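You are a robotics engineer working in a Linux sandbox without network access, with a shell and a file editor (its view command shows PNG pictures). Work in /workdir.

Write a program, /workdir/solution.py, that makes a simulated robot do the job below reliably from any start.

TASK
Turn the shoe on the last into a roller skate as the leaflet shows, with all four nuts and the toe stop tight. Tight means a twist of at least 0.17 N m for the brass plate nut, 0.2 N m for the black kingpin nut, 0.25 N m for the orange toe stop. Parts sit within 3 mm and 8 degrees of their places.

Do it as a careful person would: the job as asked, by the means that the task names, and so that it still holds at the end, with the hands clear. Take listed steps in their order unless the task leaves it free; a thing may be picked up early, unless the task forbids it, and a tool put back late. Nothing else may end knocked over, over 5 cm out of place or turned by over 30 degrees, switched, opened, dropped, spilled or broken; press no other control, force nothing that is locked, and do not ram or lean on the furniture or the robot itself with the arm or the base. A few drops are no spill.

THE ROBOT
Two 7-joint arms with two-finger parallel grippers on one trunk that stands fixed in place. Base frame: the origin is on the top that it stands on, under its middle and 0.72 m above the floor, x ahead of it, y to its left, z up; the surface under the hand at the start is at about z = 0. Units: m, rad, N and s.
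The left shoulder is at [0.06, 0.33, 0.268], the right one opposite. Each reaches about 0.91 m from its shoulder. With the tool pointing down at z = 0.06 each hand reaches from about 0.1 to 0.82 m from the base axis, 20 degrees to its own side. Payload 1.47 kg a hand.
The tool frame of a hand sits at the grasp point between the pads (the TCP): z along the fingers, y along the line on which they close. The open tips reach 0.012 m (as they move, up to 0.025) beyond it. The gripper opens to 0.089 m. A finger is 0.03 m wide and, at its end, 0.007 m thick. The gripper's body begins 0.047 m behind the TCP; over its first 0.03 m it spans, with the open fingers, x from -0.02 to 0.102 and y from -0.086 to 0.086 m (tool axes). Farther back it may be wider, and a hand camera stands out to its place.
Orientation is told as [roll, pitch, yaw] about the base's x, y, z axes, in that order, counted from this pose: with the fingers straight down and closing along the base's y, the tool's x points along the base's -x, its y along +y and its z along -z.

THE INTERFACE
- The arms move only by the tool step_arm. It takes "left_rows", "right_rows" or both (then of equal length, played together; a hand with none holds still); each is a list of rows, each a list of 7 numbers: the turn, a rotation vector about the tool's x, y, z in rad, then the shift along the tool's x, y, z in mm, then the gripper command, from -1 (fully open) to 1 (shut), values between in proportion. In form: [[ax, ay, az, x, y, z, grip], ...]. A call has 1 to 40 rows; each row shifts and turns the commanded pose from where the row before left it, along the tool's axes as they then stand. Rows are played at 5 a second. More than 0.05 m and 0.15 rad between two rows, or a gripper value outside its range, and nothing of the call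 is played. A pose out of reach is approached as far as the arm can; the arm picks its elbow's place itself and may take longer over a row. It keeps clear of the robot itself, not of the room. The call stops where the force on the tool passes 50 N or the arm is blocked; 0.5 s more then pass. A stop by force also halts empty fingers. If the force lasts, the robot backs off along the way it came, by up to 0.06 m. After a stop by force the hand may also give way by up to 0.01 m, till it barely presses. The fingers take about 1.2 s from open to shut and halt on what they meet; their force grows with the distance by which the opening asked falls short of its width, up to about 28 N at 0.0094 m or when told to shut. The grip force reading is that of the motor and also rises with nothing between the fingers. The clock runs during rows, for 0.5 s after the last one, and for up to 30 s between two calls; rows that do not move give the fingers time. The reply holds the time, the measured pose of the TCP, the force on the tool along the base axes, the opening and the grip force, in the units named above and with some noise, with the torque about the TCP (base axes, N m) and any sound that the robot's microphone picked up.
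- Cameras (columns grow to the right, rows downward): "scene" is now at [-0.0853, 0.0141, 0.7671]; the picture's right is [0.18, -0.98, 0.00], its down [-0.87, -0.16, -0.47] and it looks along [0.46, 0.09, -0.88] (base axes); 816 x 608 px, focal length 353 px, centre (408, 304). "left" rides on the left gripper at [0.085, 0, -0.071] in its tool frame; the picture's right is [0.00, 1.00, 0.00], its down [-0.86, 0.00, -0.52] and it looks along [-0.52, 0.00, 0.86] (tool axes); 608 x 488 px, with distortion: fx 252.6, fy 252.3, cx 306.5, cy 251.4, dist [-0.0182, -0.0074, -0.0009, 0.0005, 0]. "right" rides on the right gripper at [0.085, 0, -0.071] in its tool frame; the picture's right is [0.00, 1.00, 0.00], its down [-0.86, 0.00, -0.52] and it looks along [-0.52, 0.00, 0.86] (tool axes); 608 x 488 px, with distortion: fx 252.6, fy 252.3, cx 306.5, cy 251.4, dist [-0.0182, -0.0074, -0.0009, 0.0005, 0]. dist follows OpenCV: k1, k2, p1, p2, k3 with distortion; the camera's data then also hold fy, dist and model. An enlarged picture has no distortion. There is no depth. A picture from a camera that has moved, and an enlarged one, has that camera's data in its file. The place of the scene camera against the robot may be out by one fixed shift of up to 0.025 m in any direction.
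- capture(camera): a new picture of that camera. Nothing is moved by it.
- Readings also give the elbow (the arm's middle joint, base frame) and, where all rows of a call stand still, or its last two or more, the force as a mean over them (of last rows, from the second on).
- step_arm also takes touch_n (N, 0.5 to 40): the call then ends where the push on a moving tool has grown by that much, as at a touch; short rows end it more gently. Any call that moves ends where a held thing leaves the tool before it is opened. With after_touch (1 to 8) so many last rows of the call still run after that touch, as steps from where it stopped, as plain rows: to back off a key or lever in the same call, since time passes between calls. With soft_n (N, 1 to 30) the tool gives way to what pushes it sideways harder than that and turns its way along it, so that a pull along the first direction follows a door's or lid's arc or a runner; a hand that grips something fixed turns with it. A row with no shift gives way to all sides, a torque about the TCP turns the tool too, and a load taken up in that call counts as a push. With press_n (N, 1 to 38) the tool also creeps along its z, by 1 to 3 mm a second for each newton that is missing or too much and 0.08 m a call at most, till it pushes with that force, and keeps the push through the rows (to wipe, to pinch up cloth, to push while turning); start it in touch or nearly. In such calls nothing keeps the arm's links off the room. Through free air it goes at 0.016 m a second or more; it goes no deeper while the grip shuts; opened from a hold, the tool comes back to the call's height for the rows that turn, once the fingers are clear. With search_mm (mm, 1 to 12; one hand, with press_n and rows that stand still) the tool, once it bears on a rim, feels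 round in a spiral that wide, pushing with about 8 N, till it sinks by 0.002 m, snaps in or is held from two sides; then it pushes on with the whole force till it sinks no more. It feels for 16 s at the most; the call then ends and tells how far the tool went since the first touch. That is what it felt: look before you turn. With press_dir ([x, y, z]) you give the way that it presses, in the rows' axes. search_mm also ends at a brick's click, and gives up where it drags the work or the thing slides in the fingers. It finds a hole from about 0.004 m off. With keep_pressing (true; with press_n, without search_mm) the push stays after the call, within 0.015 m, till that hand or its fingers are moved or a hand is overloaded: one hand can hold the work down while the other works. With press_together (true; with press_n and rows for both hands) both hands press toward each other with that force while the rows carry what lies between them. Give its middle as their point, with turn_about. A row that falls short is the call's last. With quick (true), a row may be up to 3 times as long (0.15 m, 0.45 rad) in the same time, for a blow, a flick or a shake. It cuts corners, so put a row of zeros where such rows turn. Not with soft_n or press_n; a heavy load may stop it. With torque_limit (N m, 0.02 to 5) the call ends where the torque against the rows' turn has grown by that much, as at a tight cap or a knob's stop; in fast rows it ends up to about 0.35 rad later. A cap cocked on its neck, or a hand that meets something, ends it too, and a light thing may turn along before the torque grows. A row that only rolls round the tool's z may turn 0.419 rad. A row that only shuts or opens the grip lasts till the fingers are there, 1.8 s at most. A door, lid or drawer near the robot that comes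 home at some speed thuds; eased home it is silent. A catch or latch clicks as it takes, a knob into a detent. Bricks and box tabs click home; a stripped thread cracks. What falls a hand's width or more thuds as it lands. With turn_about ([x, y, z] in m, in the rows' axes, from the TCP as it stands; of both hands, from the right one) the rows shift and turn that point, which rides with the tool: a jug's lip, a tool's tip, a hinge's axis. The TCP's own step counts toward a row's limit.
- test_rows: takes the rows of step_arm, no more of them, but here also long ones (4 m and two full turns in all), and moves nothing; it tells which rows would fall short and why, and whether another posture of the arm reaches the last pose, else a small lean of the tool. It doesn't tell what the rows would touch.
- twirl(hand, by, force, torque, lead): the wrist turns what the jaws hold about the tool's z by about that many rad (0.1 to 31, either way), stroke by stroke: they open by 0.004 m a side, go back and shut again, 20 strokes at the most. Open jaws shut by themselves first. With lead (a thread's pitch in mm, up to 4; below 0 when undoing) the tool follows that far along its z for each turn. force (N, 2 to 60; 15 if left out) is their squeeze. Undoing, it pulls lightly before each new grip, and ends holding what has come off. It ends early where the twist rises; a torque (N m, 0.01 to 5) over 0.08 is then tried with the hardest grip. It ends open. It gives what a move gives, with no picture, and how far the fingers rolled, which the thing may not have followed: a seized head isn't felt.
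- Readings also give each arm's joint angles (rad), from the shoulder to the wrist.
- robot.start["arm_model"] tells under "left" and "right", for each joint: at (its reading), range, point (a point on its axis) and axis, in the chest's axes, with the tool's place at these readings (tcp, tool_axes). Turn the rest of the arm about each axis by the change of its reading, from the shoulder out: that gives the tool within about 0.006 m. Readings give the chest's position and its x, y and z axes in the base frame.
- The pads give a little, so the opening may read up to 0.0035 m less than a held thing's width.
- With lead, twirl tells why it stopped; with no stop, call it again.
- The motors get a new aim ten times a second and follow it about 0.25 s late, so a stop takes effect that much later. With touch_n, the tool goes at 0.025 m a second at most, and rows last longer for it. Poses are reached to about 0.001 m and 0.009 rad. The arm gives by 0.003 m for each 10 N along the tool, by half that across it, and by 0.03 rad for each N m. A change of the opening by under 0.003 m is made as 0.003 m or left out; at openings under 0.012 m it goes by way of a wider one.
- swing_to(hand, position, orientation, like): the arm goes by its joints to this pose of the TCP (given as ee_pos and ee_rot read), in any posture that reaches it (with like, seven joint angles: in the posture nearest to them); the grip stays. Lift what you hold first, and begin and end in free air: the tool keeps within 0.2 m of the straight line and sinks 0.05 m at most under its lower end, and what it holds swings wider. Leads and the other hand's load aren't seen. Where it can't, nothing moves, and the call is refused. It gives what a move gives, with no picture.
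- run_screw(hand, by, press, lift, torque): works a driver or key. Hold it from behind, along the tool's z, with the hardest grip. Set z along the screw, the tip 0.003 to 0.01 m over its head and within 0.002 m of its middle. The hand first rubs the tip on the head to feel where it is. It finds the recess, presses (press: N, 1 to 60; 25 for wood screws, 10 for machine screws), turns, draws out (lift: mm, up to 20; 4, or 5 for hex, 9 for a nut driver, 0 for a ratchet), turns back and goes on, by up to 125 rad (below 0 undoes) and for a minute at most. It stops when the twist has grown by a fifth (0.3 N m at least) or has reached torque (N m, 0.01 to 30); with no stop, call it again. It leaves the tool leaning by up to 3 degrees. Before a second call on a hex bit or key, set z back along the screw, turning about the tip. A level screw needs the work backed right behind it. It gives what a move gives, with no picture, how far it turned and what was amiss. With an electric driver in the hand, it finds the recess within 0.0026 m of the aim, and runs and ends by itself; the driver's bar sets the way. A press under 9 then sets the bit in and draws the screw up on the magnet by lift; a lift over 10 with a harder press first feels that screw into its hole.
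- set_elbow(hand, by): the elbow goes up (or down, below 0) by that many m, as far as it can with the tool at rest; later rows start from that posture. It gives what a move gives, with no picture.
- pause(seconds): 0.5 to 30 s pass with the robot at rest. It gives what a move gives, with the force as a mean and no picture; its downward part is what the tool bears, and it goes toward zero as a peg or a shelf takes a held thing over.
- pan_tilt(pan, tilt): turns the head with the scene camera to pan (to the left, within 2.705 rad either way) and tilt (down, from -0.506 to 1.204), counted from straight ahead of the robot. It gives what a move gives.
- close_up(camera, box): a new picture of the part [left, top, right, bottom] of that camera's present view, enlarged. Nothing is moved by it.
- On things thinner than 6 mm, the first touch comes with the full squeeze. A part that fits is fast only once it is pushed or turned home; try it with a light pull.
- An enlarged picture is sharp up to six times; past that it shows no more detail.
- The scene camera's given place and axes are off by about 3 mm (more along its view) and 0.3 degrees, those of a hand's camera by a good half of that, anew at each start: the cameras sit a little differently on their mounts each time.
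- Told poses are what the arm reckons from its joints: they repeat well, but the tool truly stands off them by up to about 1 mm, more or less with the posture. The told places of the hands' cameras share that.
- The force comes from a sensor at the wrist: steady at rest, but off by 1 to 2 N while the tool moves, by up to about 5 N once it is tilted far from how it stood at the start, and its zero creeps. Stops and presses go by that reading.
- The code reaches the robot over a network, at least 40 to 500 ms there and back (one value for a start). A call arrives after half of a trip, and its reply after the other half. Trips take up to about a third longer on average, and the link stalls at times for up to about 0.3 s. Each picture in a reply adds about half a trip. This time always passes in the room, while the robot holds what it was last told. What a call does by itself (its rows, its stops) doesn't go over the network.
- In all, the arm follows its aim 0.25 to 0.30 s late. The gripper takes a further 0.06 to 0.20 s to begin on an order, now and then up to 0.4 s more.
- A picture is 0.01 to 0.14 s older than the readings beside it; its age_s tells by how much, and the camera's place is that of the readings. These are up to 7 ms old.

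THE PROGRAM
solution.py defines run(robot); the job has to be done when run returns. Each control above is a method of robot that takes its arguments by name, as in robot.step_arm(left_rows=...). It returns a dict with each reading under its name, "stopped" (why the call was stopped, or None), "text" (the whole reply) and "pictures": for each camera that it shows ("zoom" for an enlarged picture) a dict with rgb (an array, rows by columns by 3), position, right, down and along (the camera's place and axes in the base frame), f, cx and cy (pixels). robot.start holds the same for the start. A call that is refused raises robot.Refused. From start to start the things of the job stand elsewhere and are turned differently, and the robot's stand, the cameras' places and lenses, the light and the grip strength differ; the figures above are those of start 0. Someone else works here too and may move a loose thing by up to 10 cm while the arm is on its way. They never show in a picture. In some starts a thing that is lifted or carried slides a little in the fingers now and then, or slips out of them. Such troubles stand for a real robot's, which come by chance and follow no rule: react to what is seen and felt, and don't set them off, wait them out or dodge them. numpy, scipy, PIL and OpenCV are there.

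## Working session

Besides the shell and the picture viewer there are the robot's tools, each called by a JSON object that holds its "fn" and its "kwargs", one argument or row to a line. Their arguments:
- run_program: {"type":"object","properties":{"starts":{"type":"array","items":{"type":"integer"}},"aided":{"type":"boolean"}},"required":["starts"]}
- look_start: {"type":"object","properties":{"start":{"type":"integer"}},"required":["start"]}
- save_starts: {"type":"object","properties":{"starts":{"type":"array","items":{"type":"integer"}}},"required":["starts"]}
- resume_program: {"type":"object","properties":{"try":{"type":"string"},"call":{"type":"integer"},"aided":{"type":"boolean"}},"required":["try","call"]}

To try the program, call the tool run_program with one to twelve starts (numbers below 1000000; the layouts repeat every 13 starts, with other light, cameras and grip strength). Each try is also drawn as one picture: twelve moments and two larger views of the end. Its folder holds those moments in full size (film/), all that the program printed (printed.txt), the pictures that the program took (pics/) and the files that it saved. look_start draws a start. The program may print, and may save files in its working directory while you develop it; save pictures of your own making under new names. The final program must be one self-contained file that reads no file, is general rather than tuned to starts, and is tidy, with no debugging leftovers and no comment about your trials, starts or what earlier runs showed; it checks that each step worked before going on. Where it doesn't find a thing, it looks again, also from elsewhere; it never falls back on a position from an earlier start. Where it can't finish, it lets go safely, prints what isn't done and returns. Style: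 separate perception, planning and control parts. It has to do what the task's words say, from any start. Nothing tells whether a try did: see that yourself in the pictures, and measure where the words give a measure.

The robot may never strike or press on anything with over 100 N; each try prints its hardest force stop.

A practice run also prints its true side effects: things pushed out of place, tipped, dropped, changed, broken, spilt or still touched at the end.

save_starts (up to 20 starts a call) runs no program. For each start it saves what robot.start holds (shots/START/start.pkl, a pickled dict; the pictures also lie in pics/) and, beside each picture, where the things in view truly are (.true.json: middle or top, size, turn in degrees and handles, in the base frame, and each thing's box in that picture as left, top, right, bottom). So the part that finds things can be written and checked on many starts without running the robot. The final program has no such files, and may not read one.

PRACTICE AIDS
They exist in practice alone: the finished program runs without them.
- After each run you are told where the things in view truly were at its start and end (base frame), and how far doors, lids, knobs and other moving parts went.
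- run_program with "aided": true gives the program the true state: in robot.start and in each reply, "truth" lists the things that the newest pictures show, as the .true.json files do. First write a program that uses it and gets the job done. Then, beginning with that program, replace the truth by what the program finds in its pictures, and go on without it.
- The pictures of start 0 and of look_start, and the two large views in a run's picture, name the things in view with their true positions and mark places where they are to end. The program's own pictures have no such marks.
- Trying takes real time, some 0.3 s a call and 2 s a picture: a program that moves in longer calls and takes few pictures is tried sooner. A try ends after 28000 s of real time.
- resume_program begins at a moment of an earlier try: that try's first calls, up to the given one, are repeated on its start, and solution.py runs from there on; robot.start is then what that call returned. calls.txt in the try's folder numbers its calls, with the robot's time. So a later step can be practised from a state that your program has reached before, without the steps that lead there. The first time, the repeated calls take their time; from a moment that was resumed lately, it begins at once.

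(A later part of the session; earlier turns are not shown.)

```bash
cd /workdir; cat src/d_motion.py src/e_grasping.py
```

```text
# =================================================================================================
# Planning: the arm's postures, the free room, and ways through it
# =================================================================================================

class Kinematics:
    """Where a seven-joint arm's tool is for given joint angles, and the other way round."""

    def __init__(self, model, chest):
        self.zero = np.array(model["at"])
        self.low, self.high = np.array(model["range"]).T
        self.points = carry(chest, 1000 * np.array(model["point"]))
        self.axes = unit(model["axis"]) @ chest[:3, :3].T
        tool = shift(*(1000 * np.array(model["tcp"])))
        tool[:3, :3] = Rotation.from_matrix(np.array(model["tool_axes"]).T).as_matrix()
        self.tool = chest @ tool
        self.shoulder = self.points[0]
        self.sense = np.sign(self.axes[0, 2])

    def forward(self, joints):
        """The tool's pose, and a point on each joint's axis and its direction."""
        rotation, offset = np.eye(3), np.zeros(3)
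        points, axes = np.empty((2, 7, 3))
        for i, change in enumerate(joints - self.zero):
            points[i], axes[i] = rotation @ self.points[i] + offset, rotation @ self.axes[i]
            rotation = rotation @ cv2.Rodrigues(change * self.axes[i])[0]
            offset = points[i] - rotation @ self.points[i]
        pose = shift(*offset)
        pose[:3, :3] = rotation
        return pose @ self.tool, points, axes

    def solve(self, goal, joints, keep_swivel=False):
        """The joint angles near the given ones that bring the tool to a pose, or None."""
        joints, least = np.array(joints, float), np.inf
        for count in range(25):
            pose, points, axes = self.forward(joints)
            error = np.r_[(goal - pose)[:3, 3] / 300, rotation_vector(goal @ inverse(pose))]
            if length(error) < 3e-4:
                return joints
            if count > 5 and length(error) > 0.9 * least:
                break
            least = length(error)
            jacobian = np.vstack([np.cross(axes, pose[:3, 3] - points).T / 300, axes.T])
            jacobian[:, 2] *= not keep_swivel
            change = jacobian.T @ np.linalg.solve(jacobian @ jacobian.T + 1e-3 * np.eye(6), error)
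            joints += change / max(1, np.abs(change).max() / 0.5)
            joints[:6] = np.clip(joints, self.low, self.high)[:6]
        return None

    def slack(self, joints):
        """How far the joints are from the ends of their ranges."""
        return min((joints - self.low).min(), (self.high - joints).min())

    def bearing(self, place):
        return np.arctan2(*(place - self.shoulder)[1::-1])

    def posture(self, goal, swivels=(0.0,)):
        """Elbow-up joint angles for a tool pose that leave every joint some play, or None."""
        bearing = self.bearing(carry(goal, (0, 0, -240)))
        roll = (bearing - np.arctan2(-goal[1, 0], -goal[0, 0])) % (2 * np.pi) - np.pi
        for swivel in swivels:
            guess = [self.sense * bearing - swivel, -0.3, swivel, 2.4, 0, 1.0, self.sense * roll]
            joints = self.solve(goal, guess, keep_swivel=True)
            if joints is not None:
                joints[6] = (joints[6] + np.pi) % (2 * np.pi) - np.pi
                if self.slack(joints) > 0.06 and abs(joints[4]) < 2.0:
                    return joints
        return None

    def follow(self, joints, goal):
        """The joint angles after a straight move to a pose, or None if a joint runs out."""
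        start = self.forward(joints)[0]
        steps = 1 + int(gap_between(start, goal)[0] / 30)
        turning = rotation_vector(inverse(start) @ goal)
        for share in np.arange(1, steps + 1) / steps:
            place = start[:3, 3] + share * (goal - start)[:3, 3]
            after = self.solve(moved_to(start @ spin(share * turning), place), joints)
            if after is None or self.slack(after) < 0.02 or np.abs(after - joints).max() > 0.6:
                return None
            joints = after
        return joints

    def raised(self, joints, height):
        """A posture above the given one with the tool upright and the wrist rolled alike."""
        place = place_of(self.forward(joints)[0])
        bearing = self.bearing(place)
        radius = np.clip(length((place - self.shoulder)[:2]), 260, 560)
        place = self.shoulder * (1, 1, 0) + (radius * np.cos(bearing), radius * np.sin(bearing), height)
        yaw = bearing - np.pi - self.sense * np.clip(joints[6], -2.9, 2.9)
        return self.posture(shift(*place) @ spin(yaw * Z) @ DOWN)


def hand_boxes(opening, load=None):
    """The boxes, in the tool's frame, around the hand and what it holds."""
    boxes = hand_shape(round(opening), round(opening)).solids
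    return boxes if load is None else (*boxes, Box(*zip(load.points.min(0), load.points.max(0))))


class Room:
    """Everything that one arm must keep clear of, as points, and the ground."""

    def __init__(self, arm, ground, solids):
        self.arm, self.ground = arm, ground
        self.points = np.concatenate([carry(pose, shape.skin) for shape, pose in solids])
        self.foreign = self.points[length((self.points - arm.shoulder)[:, :2]) > 90][::3]

    def height_of(self, points, margin=1.0):
        """How far the lowest of some points is above the board or the table."""
        points = points[points[:, 2] < points[:, 2].min() + BOARD_TOP]
        return (points[:, 2] - self.ground.level(points, margin, ())).min()

    def clearance(self, boxes, tool, sweep=np.zeros(3), enough=30.0):
        """The least distance to the things from boxes on the tool, while it shifts along its axes."""
        low = np.array([box.low for box in boxes]) + np.minimum(sweep, 0)
        high = np.array([box.high for box in boxes]) + np.maximum(sweep, 0)
        points = carry(inverse(tool), self.points)
        points = points[((points > low.min(0) - enough) & (points < high.max(0) + enough)).all(1), None]
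        gaps = np.maximum(np.maximum(low - points, points - high), 0)
        return np.sqrt(np.einsum("ijk,ijk->ij", gaps, gaps).min(initial=enough ** 2))

    def arm_clearance(self, joints, boxes):
        """The least distance from the hand and the forearm to anything, the ground included."""
        tool = self.arm.forward(joints)[0]
        corners = np.array([list(itertools.product(*zip(box.low, box.high))) for box in boxes]).reshape(-1, 3)
        return min(self.clearance(boxes, tool), self.link_clearance(joints), self.height_of(carry(tool, corners), 10))

    def link_clearance(self, joints):
        elbow, wrist = self.arm.forward(joints)[1][[3, 5]]
        return length(self.foreign[:, None] - np.linspace(elbow, wrist, 5)).min() - 60

    def reach(self, *poses):
        """The posture at the first of some poses, if the tool can go on straight through the others."""
        postures = [self.arm.posture(poses[0])]
        for pose in poses[1:]:
            postures.append(None if postures[-1] is None else self.arm.follow(postures[-1], pose))
        if postures[-1] is not None and min(map(self.link_clearance, postures)) > 10:
            return postures[0]
        return None

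    def sees(self, eye, target):
        """Whether nothing tall stands between an eye and a target."""
        offsets = self.points[self.points[:, 2] > target[2] + 45] - target
        line = unit(eye - target)
        offsets = offsets[offsets @ line < length(eye - target)]
        return length(np.cross(offsets, line)).min(initial=np.inf) > 16


TRAVEL_HEIGHT = 320.0


def routes(room, start, goal, boxes):
    """Lists of postures that lead by joint moves from start to goal, the best first."""
    def clearance(a, b):
        steps = 2 + int(max(np.abs(b - a)[:6].max() / 0.06, abs(b - a)[6] / 0.2))
        return min(room.arm_clearance(joints, boxes) for joints in np.linspace(a, b, steps))

    wanted = min(18.0, *(0.85 * room.arm_clearance(end, boxes) for end in (start, goal)))
    up, over = room.arm.raised(start, TRAVEL_HEIGHT), room.arm.raised(goal, TRAVEL_HEIGHT)
    unrolled = None if over is None else room.arm.raised(np.r_[start[:6], over[6]], TRAVEL_HEIGHT)
    second_best = []
    for vias in ([], [up], [over], [up, over], [up, unrolled, over]):
        if all(via is not None for via in vias):
            route = [*vias, goal]
            least = min(clearance(a, b) for a, b in zip([start, *vias], route))
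            if least >= max(wanted, 4):
                yield route
            elif least >= 4:
                second_best.append((-least, len(second_best), route))
    yield from (route for *_, route in sorted(second_best))


def travel_time(start, goal):
    return max(np.abs(goal - start)[:6].max(), 0.5 * abs(goal - start)[6])


def viewpoints(room, joints, target, height, boxes):
    """Postures from which the hand's camera looks down at a target, the handiest first."""
    for extra, aside in ((0, 0.25), (0, 0), (60, 0.1), (60, 0.4), (130, 0.1), (130, 0.45)):
        found = []
        for yaw in range(0, 360, 20):
            eye = shift(*target) @ shift(z=height + extra) @ turn(Z, yaw) @ DOWN @ shift(aside * (height + extra))
            tool = eye @ shift(*-CAMERA_PLACE)
            if room.clearance(boxes, tool) >= 22 and room.sees(place_of(eye), target):
                posture = room.reach(tool)
                if posture is not None:
                    found.append(posture)
        yield from sorted(found, key=lambda posture: travel_time(joints, posture))[:3]


def parking(arm):
    """A posture that leaves the table to the other arm."""
    bearing = 55 * np.sign(arm.shoulder[1])
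    return arm.posture(shift(*arm.shoulder[:2], TRAVEL_HEIGHT) @ turn(Z, bearing) @ shift(300) @ turn(Z, 180) @ DOWN)


# =================================================================================================
# Planning: how to take a part, how to bring it to its seat and where to put it down
# =================================================================================================

STEEPEST = 62.0         # the tool's tilt
HOVER = 75.0            # the gap between a carried part and the sole
RELEASE = 6.0           # how much wider the jaws go to leave a part


@dataclass
class Grasp:
    tool: np.ndarray        # where the jaws shut
    load: Thing             # the part in the tool's frame, once they are shut
    opening: float
    cost: float
    ready: np.ndarray = None        # the posture from which the hand goes straight in

    @property
    def before(self):
        return self.tool @ shift(z=-85 if self.load.part in RINGS else -100)

    @property
    def after(self):
        return shift(z=60) @ self.tool


def squared(thing):
    """The pose of a round part, turned about its axis till its y axis lies level."""
    axis = thing.pose[:3, 2] * (np.sign(thing.pose[2, 2]) if thing.part in RINGS else 1)
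    heading = np.arctan2(axis[1], axis[0]) if length(axis[:2]) > 1e-3 else 0.0
    return shift(*thing.place) @ spin(heading * Z) @ turn(Y, angle_between(axis, Z))


def holds(part):
    """The ways to hold a part, as (cost, the tool's pose in the part's frame)."""
    def tool(aside=0.0, short=0.0):
        return DOWN @ shift(-aside, 0, part.bite - short - finger_reach(part.width))

    if part is PLATE:
        return [(0.0, shift(14, 0, 3) @ turn(Z, yaw) @ tool()) for yaw in (0, 180)]
    if part is TRUCK:
        return [(roll / 4, turn(Y, -roll) @ shift(y=side * 14) @ turn(Z, yaw) @ tool())
                for roll in (0, 8, 16, 24) for side in (-1, 1) for yaw in (-90, 90)]
    waist, most = (8, 165) if part is TOE_STOP else (0, 90)
    return [(abs(lean) / 10 + off_centre + off_depth, shift(z=waist) @ turn(Y, lean) @ tool(aside, short))
            for lean in (*range(-most, most + 1, 15), -8, 8)
            for aside, off_centre in ((3, 0), (-4, 0.6), (10, 1.2), (-10, 1.2))
            for short, off_depth in ((0, 0), (2, 1), (-3, 0))[:3 if abs(lean) > 20 else 2]]


def grasp_poses(thing, hold):
    """The tool poses at which shutting the jaws gives a hold."""
    if thing.part not in ROUND:
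        return [thing.pose @ hold]
    pose = squared(thing)
    return [pose @ turn(Z, yaw) @ hold for yaw in range(0, 360, 15)]


def seatings(room, seat, place, load, joints):
    """The (tool pose, posture above it) pairs that bring a load to rest on its pin, the best first."""
    if tilt_of(inverse(load.pose) @ DOWN) > (20 if load.part in ROUND else 11):
        return
    boxes = hand_shape(round(load.part.width), round(load.part.width + RELEASE)).solids
    now, ranked = room.arm.forward(joints)[0], []
    for yaw in range(0, 360, 15) if load.part in ROUND else [0]:
        tool = shift(z=seat.landing) @ place @ turn(Z, yaw) @ inverse(load.pose)
        gap = min(room.clearance(boxes, shift(z=z) @ tool, enough=4) for z in (0, 15))
        if gap > 0.8 or load.part not in ROUND:
            ranked.append((gap_between(now, tool)[1] / 200 - gap, yaw, tool))
    for *_, tool in sorted(ranked):
        posture = room.reach(hover_over(tool, load), tool)
        if posture is not None:
            yield tool, posture


def hover_over(tool, load):
    return shift(z=SOLE_TOP + HOVER - carry(tool, load.points)[:, 2].min()) @ tool


def lettings(load):
    """The (cost, turn, height) at which a load can be let go over level ground, so that it comes to
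    lie well; the best first."""
    part = load.part
    tilts = {PLATE: [0], TRUCK: [TRUCK_DROOP, 10, 0], TOE_STOP: [0, 9, -9, 90, -90, 80, -80, 100, -100]}.get(
        part, [0, 11, -11, 22, -22, 32, -32])
    hand = hand_shape(round(part.width), round(part.width + 2 * RELEASE))
    found = []
    for tilt in tilts:
        lying = turn(Y, tilt)
        tool = lying @ inverse(load.pose)
        if tilt_of(tool @ DOWN) <= STEEPEST:
            bottom, tips = carry(lying, part.shape.skin)[:, 2].min(), carry(tool, hand.skin)[:, 2].min() - 0.7
            if tips > bottom - 2.5:
                cost = abs(tilt) / 12 + max(bottom - tips, 0) + tilt_of(tool @ DOWN) / 25
                found.append((cost, lying, -min(bottom, tips)))
    return sorted(found, key=lambda letting: letting[0])


def put_downs(room, load, near):
    """The (tool pose, posture above it) pairs that lay a load on a free spot of the board."""
    part, ground = load.part, room.ground
    spots = carry(ground.shoe, [(x, y, FLOOR) for x in spaced(*BOARD_X, 30) for y in spaced(*BOARD_Y, 30)])
    spots = spots[ground.over(BOARD, spots, -min(part.size, 50) - 22)]
    spots = [spot for spot in spots if length((room.points - spot)[:, :2]).min() > min(part.size, 45) + 22]
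    spots.sort(key=lambda spot: length(spot - near) + 2 * abs(length((spot - room.arm.shoulder)[:2]) - 400))
    boxes = hand_boxes(part.width + 2 * RELEASE, load)
    for _, lying, height in lettings(load):
        for spot in spots[:25]:
            for yaw in range(0, 360, 30):
                tool = shift(*spot) @ shift(z=height) @ turn(Z, yaw) @ lying @ inverse(load.pose)
                if room.clearance(boxes, tool, -50 * Z) > 14:
                    posture = room.reach(shift(z=60) @ tool, tool, tool @ shift(z=-50))
                    if posture is not None:
                        yield tool, posture


def best_grasp(room, thing, seat, place, joints, banned=()):
    """The handiest way for one arm to take a thing for its seat, or None.

    A grasp from which the thing has to be put down and taken anew costs more.
    """
    part, candidates = thing.part, []
    for cost, hold in holds(part):
        load = Thing(part, inverse(hold))
        for tool in grasp_poses(thing, hold):
            tilt = tilt_of(tool @ DOWN)
            candidates += [Grasp(tool, load, part.width + play, cost + tilt / 30 + 3 * abs(tool[2, 1]) + tight)
                           for play, tight in ((12, 0), (7, 1.5)) if tilt <= STEEPEST]

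    @lru_cache(maxsize=None)
    def sequel(load):
        if next(seatings(room, seat, place, load, joints), None):
            return 0.0
        return min([5 + cost for cost, *_ in lettings(load)], default=np.inf)

    best = None
    for grasp in sorted(candidates, key=lambda grasp: grasp.cost):
        limit = np.inf if best is None else best.cost
        if grasp.cost >= limit:
            break
        if grasp.cost + sequel(grasp.load) >= limit or any(sum(gap_between(grasp.tool, tool)) < 10 for tool in banned):
            continue
        hand = hand_shape(round(part.width), round(grasp.opening))
        gap = room.clearance(hand.solids, grasp.tool, -60 * Z, enough=8)
        height = room.height_of(carry(grasp.tool, hand.skin)) if gap > 2 else 0
        grasp.cost += sequel(grasp.load) + (8 - gap) / 3 + max(2 - height, 0)
        if height > 0.6 and grasp.cost < limit:
            grasp.ready = room.reach(grasp.before, grasp.tool, grasp.after)
            if grasp.ready is not None:
                grasp.cost += 0.3 * travel_time(joints, grasp.ready)
                best = grasp if grasp.cost < limit else best
    return best
```

```bash
cd /workdir; cat src/f_arm.py src/g_looking.py
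```

```text
# =================================================================================================
# Control: the arms
# =================================================================================================

class Arm:
    """Moves one arm and reads it, in mm and in poses."""

    def __init__(self, robot, side):
        self.robot, self.side, self.reply = robot, side, robot.start
        chest = shift(*(1000 * np.array(robot.start["chest position"])))
        chest[:3, :3] = np.array(robot.start["chest axes"]).T
        self.kinematics = Kinematics(robot.start["arm_model"][side], chest)
        self.aim = self.tool                    # the commanded pose
        self.opening = self.width               # the commanded opening
        self.load = None                        # what it holds, in the tool's frame
        self.shoe = None                        # where the shoe stands by this arm's reckoning
        self.camera_error = np.zeros(3)         # in the tool's frame
        self.tint = 1.0
        self.lens, self.lens_tool = Picture(robot.start["pictures"][side]), self.tool

    def read(self, name):
        return np.array(self.reply[f"{self.side}_{name}"], float)

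    @property
    def tool(self):
        pose = shift(*(1000 * self.read("ee_pos")))
        pose[:3, :3] = Rotation.from_euler("xyz", self.read("ee_rot")).as_matrix()
        return pose @ DOWN

    @property
    def joints(self):
        return self.read("joint angles")

    @property
    def width(self):
        return 1000 * float(self.read("grip_width"))

    @property
    def roll(self):
        """The wrist's angle, counted the way that tightens."""
        return self.kinematics.sense * self.joints[6]

    def picture(self, screens=(), place=None, reach=None):
        """A picture of the hand's camera: all that it sees, or enlarged around a place."""
        if place is None:
            data = self.robot.capture(camera=self.side)["pictures"][self.side]
        else:
            corners = place + reach * np.r_[np.eye(3), -np.eye(3)]
            pixels = self.lens.project(carry(self.lens_tool @ inverse(self.tool), corners))
            size = self.lens.size
            half = size / 2 * np.clip((np.ptp(pixels, axis=0) / size).max(), 0.17, 1)
            middle = np.clip((pixels.min(0) + pixels.max(0)) / 2, half, size - half)
            box = [int(value) for value in (*(middle - half), *(middle + half))]
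            data = self.robot.close_up(camera=self.side, box=box)["pictures"]["zoom"]
        hand = hand_shape(round(self.width), round(self.width)), self.tool
        return Picture(data, self.tool[:3, :3] @ self.camera_error, self.tint, [hand, *screens])

    def check_load(self):
        if self.load is not None and self.width < self.load.part.width - 5:
            part, self.load = self.load.part, None
            raise Trouble(f"the {part.name} left the fingers")

    def row(self, change=np.eye(4)):
        grip = np.clip(1 - 2 * self.opening / WIDEST_OPENING, -1, 1)
        return [float(value) for value in (*rotation_vector(change), *change[:3, 3], grip)]

    def rows_to(self, goal, step=35.0, turning=0.13):
        """Rows for a straight move from the commanded pose."""
        vector = rotation_vector(inverse(self.aim) @ goal)
        count = max(1, int(np.ceil(max(gap_between(self.aim, goal)[0] / step, length(vector) / turning))))
        poses = [moved_to(self.aim @ spin(share * vector), self.aim[:3, 3] + share * (goal - self.aim)[:3, 3])
                 for share in np.linspace(0, 1, count + 1)]
        return [self.row(inverse(a) @ b) for a, b in zip(poses, poses[1:])]

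    def play(self, rows, **options):
        """Plays rows and returns why they were stopped, or None."""
        for first in range(0, len(rows), 40):
            batch = rows[first:first + 40]
            self.reply = self.robot.step_arm(**{f"{self.side}_rows": batch}, **options)
            for row in batch:
                self.aim = self.aim @ shift(*row[3:6]) @ spin(row[:3])
            if self.reply["stopped"] or "press_n" in options:
                self.aim = self.tool
            self.check_load()
            if self.reply["stopped"]:
                return self.reply["stopped"]
        return None

    def move(self, goal, step=35.0, **options):
        return self.play(self.rows_to(goal, step), **options)

    def can_reach(self, goal):
        return "fall short" not in self.robot.test_rows(**{f"{self.side}_rows": self.rows_to(goal)})["text"]

    def settle(self, goal, within=0.7):
        """Moves to a pose and takes out what the arm's friction leaves of the way."""
        stopped = self.move(goal, 10, touch_n=7)
        for _ in range(3):
            error = (goal - self.tool)[:3, 3]
            if stopped or length(np.cross(error, goal[:3, 2])) < within:
                break
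            stopped = self.move(shift(*(0.7 * error)) @ self.aim, touch_n=7)
        return stopped

    def grip(self, opening):
        if abs(opening - self.opening) > 0.5:
            self.opening = opening
            self.play([self.row()])

    def let_go(self, play=RELEASE):
        part, self.load = self.load.part, None
        self.grip(part.width + play)

    def swing(self, joints):
        """Goes to a posture by the joints; False if the robot will not."""
        goal = self.kinematics.forward(joints)[0]
        orientation = Rotation.from_matrix((goal @ DOWN)[:3, :3]).as_euler("xyz")
        try:
            self.reply = self.robot.swing_to(hand=self.side, position=(place_of(goal) / 1000).tolist(),
                                             orientation=orientation.tolist(), like=joints.tolist())
        except self.robot.Refused:
            return False
        self.aim = self.tool if self.reply["stopped"] else goal
        self.check_load()
        if self.reply["stopped"]:
            raise Trouble(f"the {self.side} arm was stopped on its way")
        return True

    def go(self, room, posture):
        """Goes to a posture by a clear route; False if there is none."""
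        for skipped in range(3):
            ways = routes(room, self.joints, posture, hand_boxes(self.width, self.load))
            route = next(itertools.islice(ways, skipped, None), None)
            if route is None or all(self.swing(via) for via in route):
                return route is not None
        return False


class Bench:
    """The two arms, of which one works while the other stands aside, and the scene before them."""

    def __init__(self, robot):
        self.robot = robot
        self.arms = [Arm(robot, side) for side in ("left", "right")]
        self.arm = None
        self.scene = Scene(find_shoe(robot), [arm.kinematics.shoulder for arm in self.arms])
        self.dismissed = []                 # places that looked like a part and were none

    def room(self, arm=None, without=None):
        things = [thing for thing in self.scene.loose if thing is not without]
        return Room((arm or self.arm).kinematics, self.scene.ground, self.scene.solids(things))

    def park(self, arm):
        posture = parking(arm.kinematics)
        if travel_time(arm.joints, posture) > 0.2 and not arm.go(self.room(arm), posture):
            raise Trouble(f"the {arm.side} arm finds no way out")

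    def use(self, arm):
        if arm is not self.arm:
            self.park(self.other(arm))
            self.arm = arm
            self.scene.shoe = self.scene.shoe if arm.shoe is None else arm.shoe

    def other(self, arm):
        return self.arms[arm is self.arms[0]]

    def arm_for(self, place):
        return min(self.arms, key=lambda arm: abs(place[1] - arm.kinematics.shoulder[1]) - 150 * (arm is self.arm))

    def view(self, target, height):
        """Brings the camera above a target; False if it cannot get there."""
        room, arm = self.room(), self.arm
        postures = viewpoints(room, arm.joints, target, height, hand_boxes(arm.width, arm.load))
        return any(arm.go(room, posture) for posture in itertools.islice(postures, 8))

    def close_up(self, place, part):
        """An enlarged picture of a part at a place."""
        large = [thing for thing in self.scene.loose if thing.part in LARGE and length(thing.place - place) > 25]
        return self.arm.picture(self.scene.solids(large), place, part.size + 22)


# =================================================================================================
# Control: looking
# =================================================================================================

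TABLE_MIDDLE = np.array([300.0, 0.0, 0.0])


def find_shoe(robot):
    """The shoe's rough pose, from the first pictures or else by turning the head."""
    def pictures():
        yield from (robot.start["pictures"][camera] for camera in ("left", "right", "scene"))
        for pan, tilt in itertools.product((0.0, 0.5, -0.5), (1.15, 0.85)):
            robot.pan_tilt(pan=pan, tilt=tilt)
            yield robot.capture(camera="scene")["pictures"]["scene"]

    for data in pictures():
        fit = find_sole(Picture(data), TABLE_MIDDLE, 220)
        if fit.quality > 0.6:
            return fit.pose
    raise Trouble("the shoe is not to be seen")


def views_around(bench, tool, yaws):
    """Takes the tool to a pose in the shoe's frame, turned by each of some yaws; yields at each."""
    arm, room = bench.arm, bench.room()
    postures = [room.reach(bench.scene.shoe @ tool @ turn(Z, yaw) @ DOWN) for yaw in yaws]
    postures = sorted((posture for posture in postures if posture is not None), key=lambda posture: posture[6])
    if postures and abs(postures[-1][6] - arm.joints[6]) < abs(postures[0][6] - arm.joints[6]):
        postures.reverse()
    yield from (posture for posture in postures if arm.go(room, posture))


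def measure_shoe(bench, arm):
    """Finds the studs from four sides, which also tells how the camera sits on the hand."""
    scene = bench.scene
    bench.use(arm)
    for first_yaw in (0, 30, 60):
        if not bench.view(place_of(scene.shoe), 240 + first_yaw):
            continue
        arm.tint = 1.0
        picture = arm.picture(scene.solids([]))
        tint = board_tint(picture, scene.ground)
        arm.tint = 1.0 if tint is None else tint
        picture.screens = picture.screens[:1]
        sole = find_sole(picture, place_of(scene.shoe), 45)
        if sole.quality > 0.5 and bench.other(arm).shoe is None:
            scene.shoe = sole.pose
        sightings = []
        for _ in views_around(bench, shift(z=75), range(first_yaw, 360, 90)):
            studs = find_studs(arm.picture([], carry(scene.shoe, 9 * Z), 40), scene.shoe)
            if studs.quality > 0.45:
                sightings.append((arm.tool, studs.pose))
        if len(sightings) >= 3:
            shoe, camera_error, disagreement = calibrate(sightings)
            if disagreement < 1.3:
                scene.shoe = arm.shoe = shoe
                arm.camera_error = camera_error
                return
    raise Trouble(f"the {arm.side} camera does not make out the studs")


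def measure_plate(bench):
    """Finds where, within the play of its holes, the plate lies on the sole."""
    scene = bench.scene
    others = [(seat.part.shape, scene.place_for(seat)) for seat in scene.fitted if seat.part is not PLATE]
    for yaws in ((90, 270), (60, 240)):
        pictures = [bench.arm.picture(others) for _ in views_around(bench, shift(22, 0, 100), yaws)]
        fit = fit_shape(PLATE.shape, scene.shoe @ scene.plate, pictures, (1.5, 1.5, 0.5, 0.3, 0.3, 2), 2.5)
        if fit.quality > 0.4:
            plate = inverse(scene.shoe) @ fit.pose
            scene.plate = shift(*plate[:2, 3]) @ turn(Z, heading_of(plate))
            return
    raise Trouble("the plate is not to be seen on the sole")


def inspect(bench, parts, rough, earlier=()):
    """Takes an enlarged picture of a place; returns which of some parts lies there, and the picture."""
    picture = bench.close_up(place_of(rough), max(parts, key=lambda part: part.size))
    return identify(parts, rough, [*earlier, picture], bench.scene.ground), picture


def look_round(bench, least=0.11):
    """Takes a picture and brings what is known of the loose parts in it up to date."""
    scene = bench.scene
    picture = bench.arm.picture(scene.solids([]))
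    fixed, view = list(picture.screens), ground_view(picture, scene.ground)

    def plain(place, radius):
        points = place + radius * np.array([X, Y, -X, -Y])
        return in_range(picture, place) and picture.shows(points).all()

    def matches(thing, rough):
        return length(picture.onto_level(thing.place, rough[2, 3]) - place_of(rough)) < 8 + thing.part.size / 4

    for kinds in (*([part] for part in LARGE), RINGS):
        parts = [part for part in kinds if scene.wanted(part)]
        if not parts:
            continue
        if kinds is RINGS:
            picture.screens += [(thing.part.shape, thing.pose) for thing in scene.loose if thing.part in LARGE]
        hints = find_spots(view, least) if kinds is RINGS else find_patches(parts[0], view)
        for thing in [thing for thing in scene.loose if thing.part in parts]:
            if plain(thing.place, 0.6 * thing.part.size) and not any(matches(thing, rough) for rough in hints):
                scene.loose.remove(thing)
                hints.append(thing.rough)
                bench.dismissed = [place for place in bench.dismissed if length(place - thing.place) > 20]
        for rough in hints:
            known = any(matches(thing, rough) for thing in scene.loose if thing.part in parts)
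            if not known and plain(place_of(rough), 4) and all(length(place_of(rough) - at) > 9 for at in bench.dismissed):
                found, _ = inspect(bench, parts, rough)
                if found is None:
                    bench.dismissed.append(place_of(rough))
                elif all(length(found.place - thing.place) > 10 for thing in scene.loose):
                    scene.add(found)
    picture.screens = fixed
    return picture


def search(bench, parts):
    """Looks over the board and then over the table, view by view, till all of some parts are found."""
    scene = bench.scene
    for margin, height, least in ((0, 330, 0.11), (100, 260, 0.07), (60, 200, 0.04)):
        bench.dismissed = []
        xs, ys = (spaced(low - margin, high + margin, 30) for low, high in (BOARD_X, BOARD_Y))
        unseen = carry(scene.shoe, [(x, y, FLOOR + 9) for x in xs for y in ys])
        unseen = unseen[~SHOE.holds(carry(inverse(scene.shoe), unseen)) & ~scene.trunk.holds(unseen)]
        for _ in range(16):
            if not any(scene.missing(part) for part in parts):
                return
            if len(unseen):
                crowd = (length(unseen[:, None] - unseen) < 0.4 * height).sum(1)
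                handy = [1 if bench.arm_for(place) is bench.arm else 0.2 for place in unseen]
                target = unseen[np.argmax(crowd * handy / (300 + length(unseen - place_of(bench.arm.tool))))]
                bench.use(bench.arm_for(target))
                if bench.view(target, height):
                    picture = look_round(bench, least)
                    unseen = unseen[~(in_range(picture, unseen) & picture.shows(unseen))]
                unseen = unseen[length(unseen - target) > 45]


def examine(bench, thing, earlier=()):
    """Takes an enlarged picture of a loose thing, corrects its pose by it and returns the picture."""
    scene = bench.scene
    parts = [part for part in RINGS if scene.wanted(part)] if thing.part in RINGS else [thing.part]
    found, picture = inspect(bench, parts, thing.rough, earlier)
    if found is None or found.part is not thing.part:
        scene.loose.remove(thing)
        if found is not None:
            scene.add(found)
        raise Trouble(f"the {thing.part.name} is not where it was seen")
    thing.pose, thing.quality = found.pose, found.quality
    return picture


def look_at_load(bench):
    arm = bench.arm
    picture = arm.picture([], carry(arm.tool, arm.load.place), arm.load.part.size + 14)
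    arm.load = find_in_hand(arm.load, arm.tool, picture)


def height_on_pin(bench, seat, least):
    """How far above its seat the part is seen on its pin, or None if it is not there."""
    scene, arm = bench.scene, bench.arm
    place = scene.place_for(seat)
    over = scene.plate @ shift(seat.pose[0, 3], 0, 125)
    at_hand = [None] if length((place_of(arm.tool) - place_of(place))[:2]) < 30 else []
    best = None
    for _ in itertools.chain(at_hand, views_around(bench, over, (0, 180))):
        picture = bench.close_up(place_of(place) + seat.entry / 3 * Z, seat.part)
        found = find_on_pin(seat, place, picture)
        best = found if best is None or found.quality > best.quality else best
        if best.quality > least + 0.1 and best.place[2] - place[2, 3] < 2.5:
            break
    return best.place[2] - place[2, 3] if best is not None and best.quality > least else None
```

```bash
cd /workdir; cat src/h_handling.py; cat dev/debug.py dev/build.sh
```

```text
# =================================================================================================
# Control: taking, placing and screwing
# =================================================================================================

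WRIST_SWEEP = 2.6           # rad either way


def rise(bench):
    """Lifts the hand straight up till it is clear of everything."""
    arm, room = bench.arm, bench.room()
    boxes = hand_boxes(arm.width, arm.load)
    for height in range(0, 150, 10):
        tool = shift(z=height) @ arm.aim
        if room.clearance(boxes, tool) > 25 and tool[2, 3] > 75:
            break
    if height and arm.move(tool, 20):
        raise Trouble(f"the {arm.side} hand does not come clear")


def plan_grasp(bench, arm, thing, seat):
    place = bench.scene.place_for(seat)
    return best_grasp(bench.room(arm, thing), thing, seat, place, arm.joints, thing.failed)


def look_closely(bench, arm, thing):
    """Looks at a loose thing and at what lies around it; returns the enlarged picture."""
    bench.use(arm)
    if not bench.view(thing.place, 170 if thing.part in RINGS else 210):
        raise Trouble(f"the {thing.part.name} cannot be looked at")
    look_round(bench)
    if thing not in bench.scene.loose:
        raise Trouble(f"the {thing.part.name} has been moved")
    return examine(bench, thing)


def get_ready(bench, thing, seat):
    """Brings the handier arm in front of a thing, looking at it on the way; returns the grasp."""
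    arm = bench.arm_for(thing.place)
    first = look_closely(bench, arm, thing)
    grasp = plan_grasp(bench, arm, thing, seat)
    if grasp is None or grasp.cost > 5:
        rival = plan_grasp(bench, bench.other(arm), thing, seat)
        if rival is not None and (grasp is None or rival.cost + 1 < grasp.cost):
            arm = bench.other(arm)
            first = look_closely(bench, arm, thing)
            grasp = plan_grasp(bench, arm, thing, seat)
    seen_twice = False
    for _ in range(8):
        if grasp is None:
            break
        arm.grip(grasp.opening)
        way, angle = gap_between(arm.tool, grasp.before)
        in_front = seen_twice and way < 20 and angle < 20
        if in_front and arm.can_reach(grasp.tool):
            return grasp
        if not in_front and arm.go(bench.room(), grasp.ready):
            examine(bench, thing, [first])
            seen_twice = True
        else:
            thing.failed.append(grasp.tool)
        grasp = plan_grasp(bench, arm, thing, seat)
    raise Trouble(f"there is no way to take the {thing.part.name}")


def close_on(arm, tool, load):
    """Goes straight in to a tool pose and shuts the jaws on a part."""
    part, opening = load.part, arm.opening
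    stopped = arm.move(tool @ shift(z=-45), 25) or arm.settle(tool @ shift(z=-14))
    stopped = stopped or arm.move(arm.aim @ shift(z=carry(inverse(arm.tool), place_of(tool))[2]), 3, touch_n=4)
    if stopped and gap_between(arm.tool, tool)[0] > 2.5:
        raise Trouble(f"the fingers met something on their way to the {part.name}")
    if stopped:
        arm.move(arm.aim @ shift(z=-0.7))
    arm.grip(0)
    if not -2.2 < arm.width - part.width < 3.2:
        arm.grip(opening)
        raise Trouble(f"the jaws did not get the {part.name}")
    miss = carry(inverse(arm.tool), place_of(tool)) * (1, 0, 1)
    arm.load = Thing(part, shift(*miss) @ load.pose)


def take(bench, seat):
    """Picks up a part for a seat."""
    scene, part = bench.scene, seat.part
    if scene.missing(part):
        search(bench, [part])
    if not scene.lying(part):
        raise Trouble(f"no {part.name} is to be found")
    thing = min(scene.lying(part), key=lambda thing: (len(thing.failed), -thing.quality))
    grasp = get_ready(bench, thing, seat)
    arm = bench.arm
    try:
        close_on(arm, grasp.tool, grasp.load)
    except Trouble:
        thing.failed.append(grasp.tool)
        arm.move(grasp.before, 20)
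        raise
    scene.loose.remove(thing)
    if arm.move(shift(z=15) @ arm.aim, 8, touch_n=15) or arm.move(grasp.after, 20):
        raise Trouble(f"the {part.name} does not come away")


def put_down(bench):
    """Lays what the hand holds on a free spot of the board."""
    arm, room = bench.arm, bench.room()
    for tool, posture in itertools.islice(put_downs(room, arm.load, place_of(arm.tool)), 12):
        if arm.go(room, posture) and arm.can_reach(tool):
            arm.move(shift(z=14) @ tool, 10, touch_n=7) or arm.move(shift(z=-2) @ tool, 3, touch_n=4)
            bench.scene.add(Thing(arm.load.part, arm.tool @ arm.load.pose))
            arm.let_go(2 * RELEASE)
            arm.move(arm.aim @ shift(z=-50), 15)
            return
    raise Trouble(f"there is no place for the {arm.load.part.name}")


def bring_over(bench, seat):
    """Carries the load above its pin; returns the tool pose at which it will come to rest on it, or
    None if it cannot go on as it is held."""
    arm, room, place = bench.arm, bench.room(), bench.scene.place_for(seat)
    for looked in (False, True, True):
        for tool, posture in itertools.islice(seatings(room, seat, place, arm.load, arm.joints), 4):
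            way, angle = gap_between(arm.tool, hover_over(tool, arm.load))
            if looked and way < 30 and angle < 25:
                return tool
            if arm.go(room, posture):
                look_at_load(bench)
                break
        else:
            break
    return None


def lower(arm, seat, tool):
    """Lowers the load down its pin, feeling for the way where it meets a rim."""
    def left():
        return arm.tool[2, 3] - tool[2, 3]

    for _ in range(3):
        arm.move(shift(z=-left() - 3) @ arm.aim, 3, touch_n=4)
        if left() > 2.5:
            arm.play([arm.row()] * 5, press_n=6, search_mm=4, press_dir=(-arm.tool[2, :3]).tolist())
        if left() <= 2.5:
            return
    if left() > seat.entry - seat.landing - 6:
        raise Trouble(f"the {seat.part.name} does not go on its pin")


def put_on(bench, seat):
    """Puts the load on its pin and lets go; False if it cannot go on as it is held."""
    arm, tool = bench.arm, bring_over(bench, seat)
    if tool is None:
        return False
    above = shift(z=seat.entry - seat.landing + 6) @ tool
    if sum(gap_between(arm.aim, hover_over(tool, arm.load))) > 6:
        arm.move(hover_over(tool, arm.load), 15)
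    if arm.settle(above):
        raise Trouble(f"the {seat.part.name} met something above its pin")
    lower(arm, seat, tool)
    arm.let_go(5 if seat.part.twist else RELEASE)
    return True


def take_hold_on_pin(bench, seat, height):
    """Grips a part that sits on its pin at a height; returns the tool pose at which it is seated."""
    arm, room, place = bench.arm, bench.room(), bench.scene.place_for(seat)
    arm.grip(seat.part.width + RELEASE)
    for _, hold in sorted(holds(seat.part), key=lambda choice: choice[0])[:4]:
        load = Thing(seat.part, inverse(hold))
        for tool, posture in itertools.islice(seatings(room, seat, place, load, arm.joints), 2):
            if arm.go(room, posture):
                close_on(arm, shift(z=height - seat.landing) @ tool, load)
                return tool
    raise Trouble(f"the {seat.name} is out of reach")


def screw_down(bench, seat):
    """Turns the nut that the open jaws stand around, stroke by stroke, till it is tight."""
    arm, part = bench.arm, seat.part
    axis = bench.scene.shoe @ bench.scene.plate @ shift(seat.pose[0, 3], 0, seat.tips + finger_reach(part.width))

    def stroke(angle, pitch, step):
        count = max(1, int(np.ceil(abs(angle) / step)))
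        return [arm.row(shift(z=pitch * angle / count / (2 * np.pi)) @ spin(angle / count * Z))] * count

    def take_anew(roll):
        arm.grip(part.width + 5)
        centred = axis @ turn(Z, heading_of(inverse(axis) @ arm.aim @ DOWN)) @ DOWN
        rows = arm.rows_to(centred, 5) + stroke(min(roll - arm.roll, 0), 0, 0.41)
        if arm.play(rows):
            raise Trouble(f"the fingers met something beside the {seat.name}")
        arm.grip(0)
        if abs(arm.width - part.width) > 2.5:
            arm.grip(part.width + 5)
            raise Trouble(f"the {seat.name} is not between the jaws")

    twist, snug = 1.35 * part.twist, False
    for _ in range(20):
        take_anew(1.0 if snug else -WRIST_SWEEP)
        if not snug:
            snug = "torque" in (arm.play(stroke(WRIST_SWEEP - arm.roll, 1.2 * PITCH, 0.41), torque_limit=0.1) or "")
        elif "torque" in (arm.play(stroke(1.2, 0, 0.04), torque_limit=twist) or ""):
            arm.grip(part.width + 5)
            return
        else:
            twist, snug = max(twist - 0.015, 1.15 * part.twist), False
    arm.grip(part.width + 5)
    raise Trouble(f"the {seat.name} does not get tight")


# =================================================================================================
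# Control: the job
# =================================================================================================

def free_hand(bench):
    """Brings the hand clear and lays down what it holds."""
    rise(bench)
    if bench.arm.load is not None:
        put_down(bench)


def do_step(bench, seat):
    """Does one step of the leaflet and makes sure of it."""
    scene, part = bench.scene, seat.part
    height, tight = None, False
    for _ in range(10):
        felt = False
        try:
            free_hand(bench)
            if height is None:
                take(bench, seat)
                felt = put_on(bench, seat)
            else:
                lower(bench.arm, seat, take_hold_on_pin(bench, seat, height))
                bench.arm.let_go(5)
                felt = True
            if felt and part.twist:
                screw_down(bench, seat)
                tight = True
        except Trouble as trouble:
            print(f"{seat.name}: {trouble}")
        try:
            free_hand(bench)
        except Trouble as trouble:
            print(f"{seat.name}: {trouble}")
        if bench.arm.load is None and (felt or height is not None or scene.missing(part)):
            height = height_on_pin(bench, seat, 0.3 if felt else 0.5)
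            if height is not None and height < 2.5 and (tight or not part.twist):
                scene.fitted.append(seat)
                return
    raise Trouble(f"the {seat.name} could not be fitted")


def run(robot):
    bench = None
    try:
        bench = Bench(robot)
        for arm in bench.arms[::-1]:
            measure_shoe(bench, arm)
            arm.grip(36)
        search(bench, (*LARGE, *RINGS))
        for seat in LEAFLET:
            do_step(bench, seat)
            if seat.part in (PLATE, BRASS):
                measure_plate(bench)
            print(f"{seat.name}: done")
    except (Trouble, robot.Refused) as trouble:
        print(f"Stopped: {trouble}.")
        print("Not done: " + ", ".join(seat.name for seat in LEAFLET[len(bench.scene.fitted) if bench else 0:]) + ".")
    if bench is not None and bench.arm is not None:
        try:
            free_hand(bench)
            bench.park(bench.arm)
        except (Trouble, robot.Refused) as trouble:
            print(f"The hand is not clear: {trouble}.")


# ---------------------------------------------------------------- DEV ONLY
import builtins, time, traceback
np.set_printoptions(precision=1, suppress=True, linewidth=200)
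LOG = open('log.txt', 'w'); STATE = dict(t=0, n=0, truth=[], bench=None)
def log(*a): builtins.print(f"[{STATE['n']} {STATE['t']:.0f}]", *a, file=LOG, flush=True)
def print(*a):
    log('##', *a)
    if 'done' != str(a[0])[-4:]: builtins.print(f"{STATE['t']:.0f}", *a)
TRUE_NAMES = {'brass nut':'brass plate nut','red cushion':'red truck cushion','white cushion':'white truck cushion','retainer':'cushion retainer','black nut':'black kingpin nut','green spacer':'green toe spacer','toe stop':'orange toe stop','truck':'skate truck','plate':'blue skate plate'}
def true_of(part, pose):
    c = carry(pose, (22.5, 0, 28.5) if part is PLATE else (5, 0, 0) if part is TRUCK else (0, 0, 0))
    ts = [t for t in STATE['truth'] if t['name'] == TRUE_NAMES[part.name]]
    if not ts: return ''
    t = min(ts, key=lambda t: length(1000 * np.array(t['centre']) - c))
    return f"ERR {c - 1000 * np.array(t['centre'])} true tilt {t['tilt']} yaw {t['yaw']}"
def brief(th): return 'None' if th is None else f"{th.part.name} {th.place} tilt {tilt_of(th.pose):.0f} hd {heading_of(th.pose):.0f} q {th.quality:.2f} {true_of(th.part, th.pose)}"
class Proxy:
    def __init__(s, r): s.r = r; s.start = r.start; s.Refused = r.Refused
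    def __getattr__(s, name):
        f = getattr(s.r, name)
        def call(**k):
            STATE['n'] += 1
            try: r = f(**k)
            except s.Refused as e: log('  .', name, 'REFUSED', str(e)[:200]); raise
            if r.get('truth'): STATE['truth'] = r['truth']
            if 't' in r and r['t'] is not None: STATE['t'] = float(r['t'])
            if name in ('step_arm', 'swing_to'):
                side = k.get('hand') or ('left' if 'left_rows' in k else 'right')
                o = {a: (np.round(b, 2) if a != 'press_dir' else '') for a, b in k.items() if a in ('touch_n', 'press_n', 'torque_limit')}
                extra = [l[:170] for l in r['text'].split('\n') if not l.startswith(('left', 'right', 't:', 'chest', 'head', 'stopped', 'truth')) and l.strip()]
                log('  .', name[:5], side[0], len(k.get(side + '_rows', [])), ' '.join(f'{a[:3]}{b}' for a, b in o.items()), 1000 * np.array(r[side + '_ee_pos']), np.degrees(r[side + '_ee_rot']).round(), 'F', np.array(r[side + '_ft_force']), 'Tz', r[side + '_wrist_torque'][2], 'w', round(1000 * r[side + '_grip_width'], 1), 'j7', round(r[side + '_joint angles'][6], 2), (r['stopped'] or '')[:90].replace('stopped in row', 'STOP').replace('the force on the tool changed by as much as was asked', 'touch'), *extra)
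            elif name == 'test_rows':
                if 'every row is in reach' not in r['text']: log('  . test', r['text'][:250])
            else: log('  .', name, k.get('box', ''))
            return r
        return call
def spy(name, show):
    f = globals()[name]
    def g(*a, **k):
        t = time.process_time(); r = f(*a, **k); log(name, show(r, *a), f'cpu {time.process_time() - t:.1f}'); return r
    globals()[name] = g
def rel(a, b):
    d = inverse(a) @ b; return f"{d[:3, 3]} {np.degrees(rotation_vector(d))}"
spy('identify', lambda r, parts, rough, pics, g: f"{len(parts)} at {place_of(rough)} x{len(pics)} -> {brief(r)}")
spy('find_sole', lambda r, *a: f"{place_of(r.pose)} {heading_of(r.pose):.1f} q {r.quality:.2f}")
spy('find_studs', lambda r, *a: f"{place_of(r.pose)} {heading_of(r.pose):.1f} q {r.quality:.2f}")
spy('calibrate', lambda r, *a: f"{place_of(r[0])} {heading_of(r[0]):.2f} cam {r[1]} dis {r[2]:.2f}")
spy('find_in_hand', lambda r, load, tool, p: f"{r.part.name} was {load.place} now {r.place} change {rel(load.pose, r.pose)} q {r.quality:.2f} {true_of(r.part, tool @ r.pose)}")
spy('find_on_pin', lambda r, seat, place, p: f"{seat.name} {rel(place, r.pose)} q {r.quality:.2f} {true_of(r.part, r.pose)}")
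spy('best_grasp', lambda r, room, th, *a: f"{'L' if room.arm.shoulder[1] > 0 else 'R'} {th.part.name} " + ('None' if r is None else f"c {r.cost:.1f} at {place_of(r.tool)} tilt {tilt_of(r.tool @ DOWN):.0f} lean {tilt_of(inverse(r.load.pose) @ DOWN):.0f} held {r.load.place} op {r.opening:.0f}"))
spy('measure_plate', lambda r, b: f"{place_of(b.scene.plate)} {heading_of(b.scene.plate):.2f}")
spy('search', lambda r, b, parts: f"{len(b.scene.loose)} known; missing {[p.name for p in (*LARGE, *RINGS) if b.scene.missing(p)]}")
spy('lower', lambda r, arm, seat, tool: f"{seat.name} off {place_of(arm.tool) - place_of(tool)}")
_run = run
def run(robot):
    try: _run(Proxy(robot))
    except Exception: log(traceback.format_exc()); builtins.print(traceback.format_exc()[-900:])
    builtins.print('end', STATE['t'], 'cpu', round(time.process_time()))
#!/bin/bash
# build.sh [extra files...]: solution.py = src/* (+ dev extras)
cd /workdir; cat src/*.py "$@" > solution.py; python3 -m pyflakes solution.py 2>/dev/null; python3 -c "import ast;ast.parse(open('solution.py').read())"; wc -l solution.py
```

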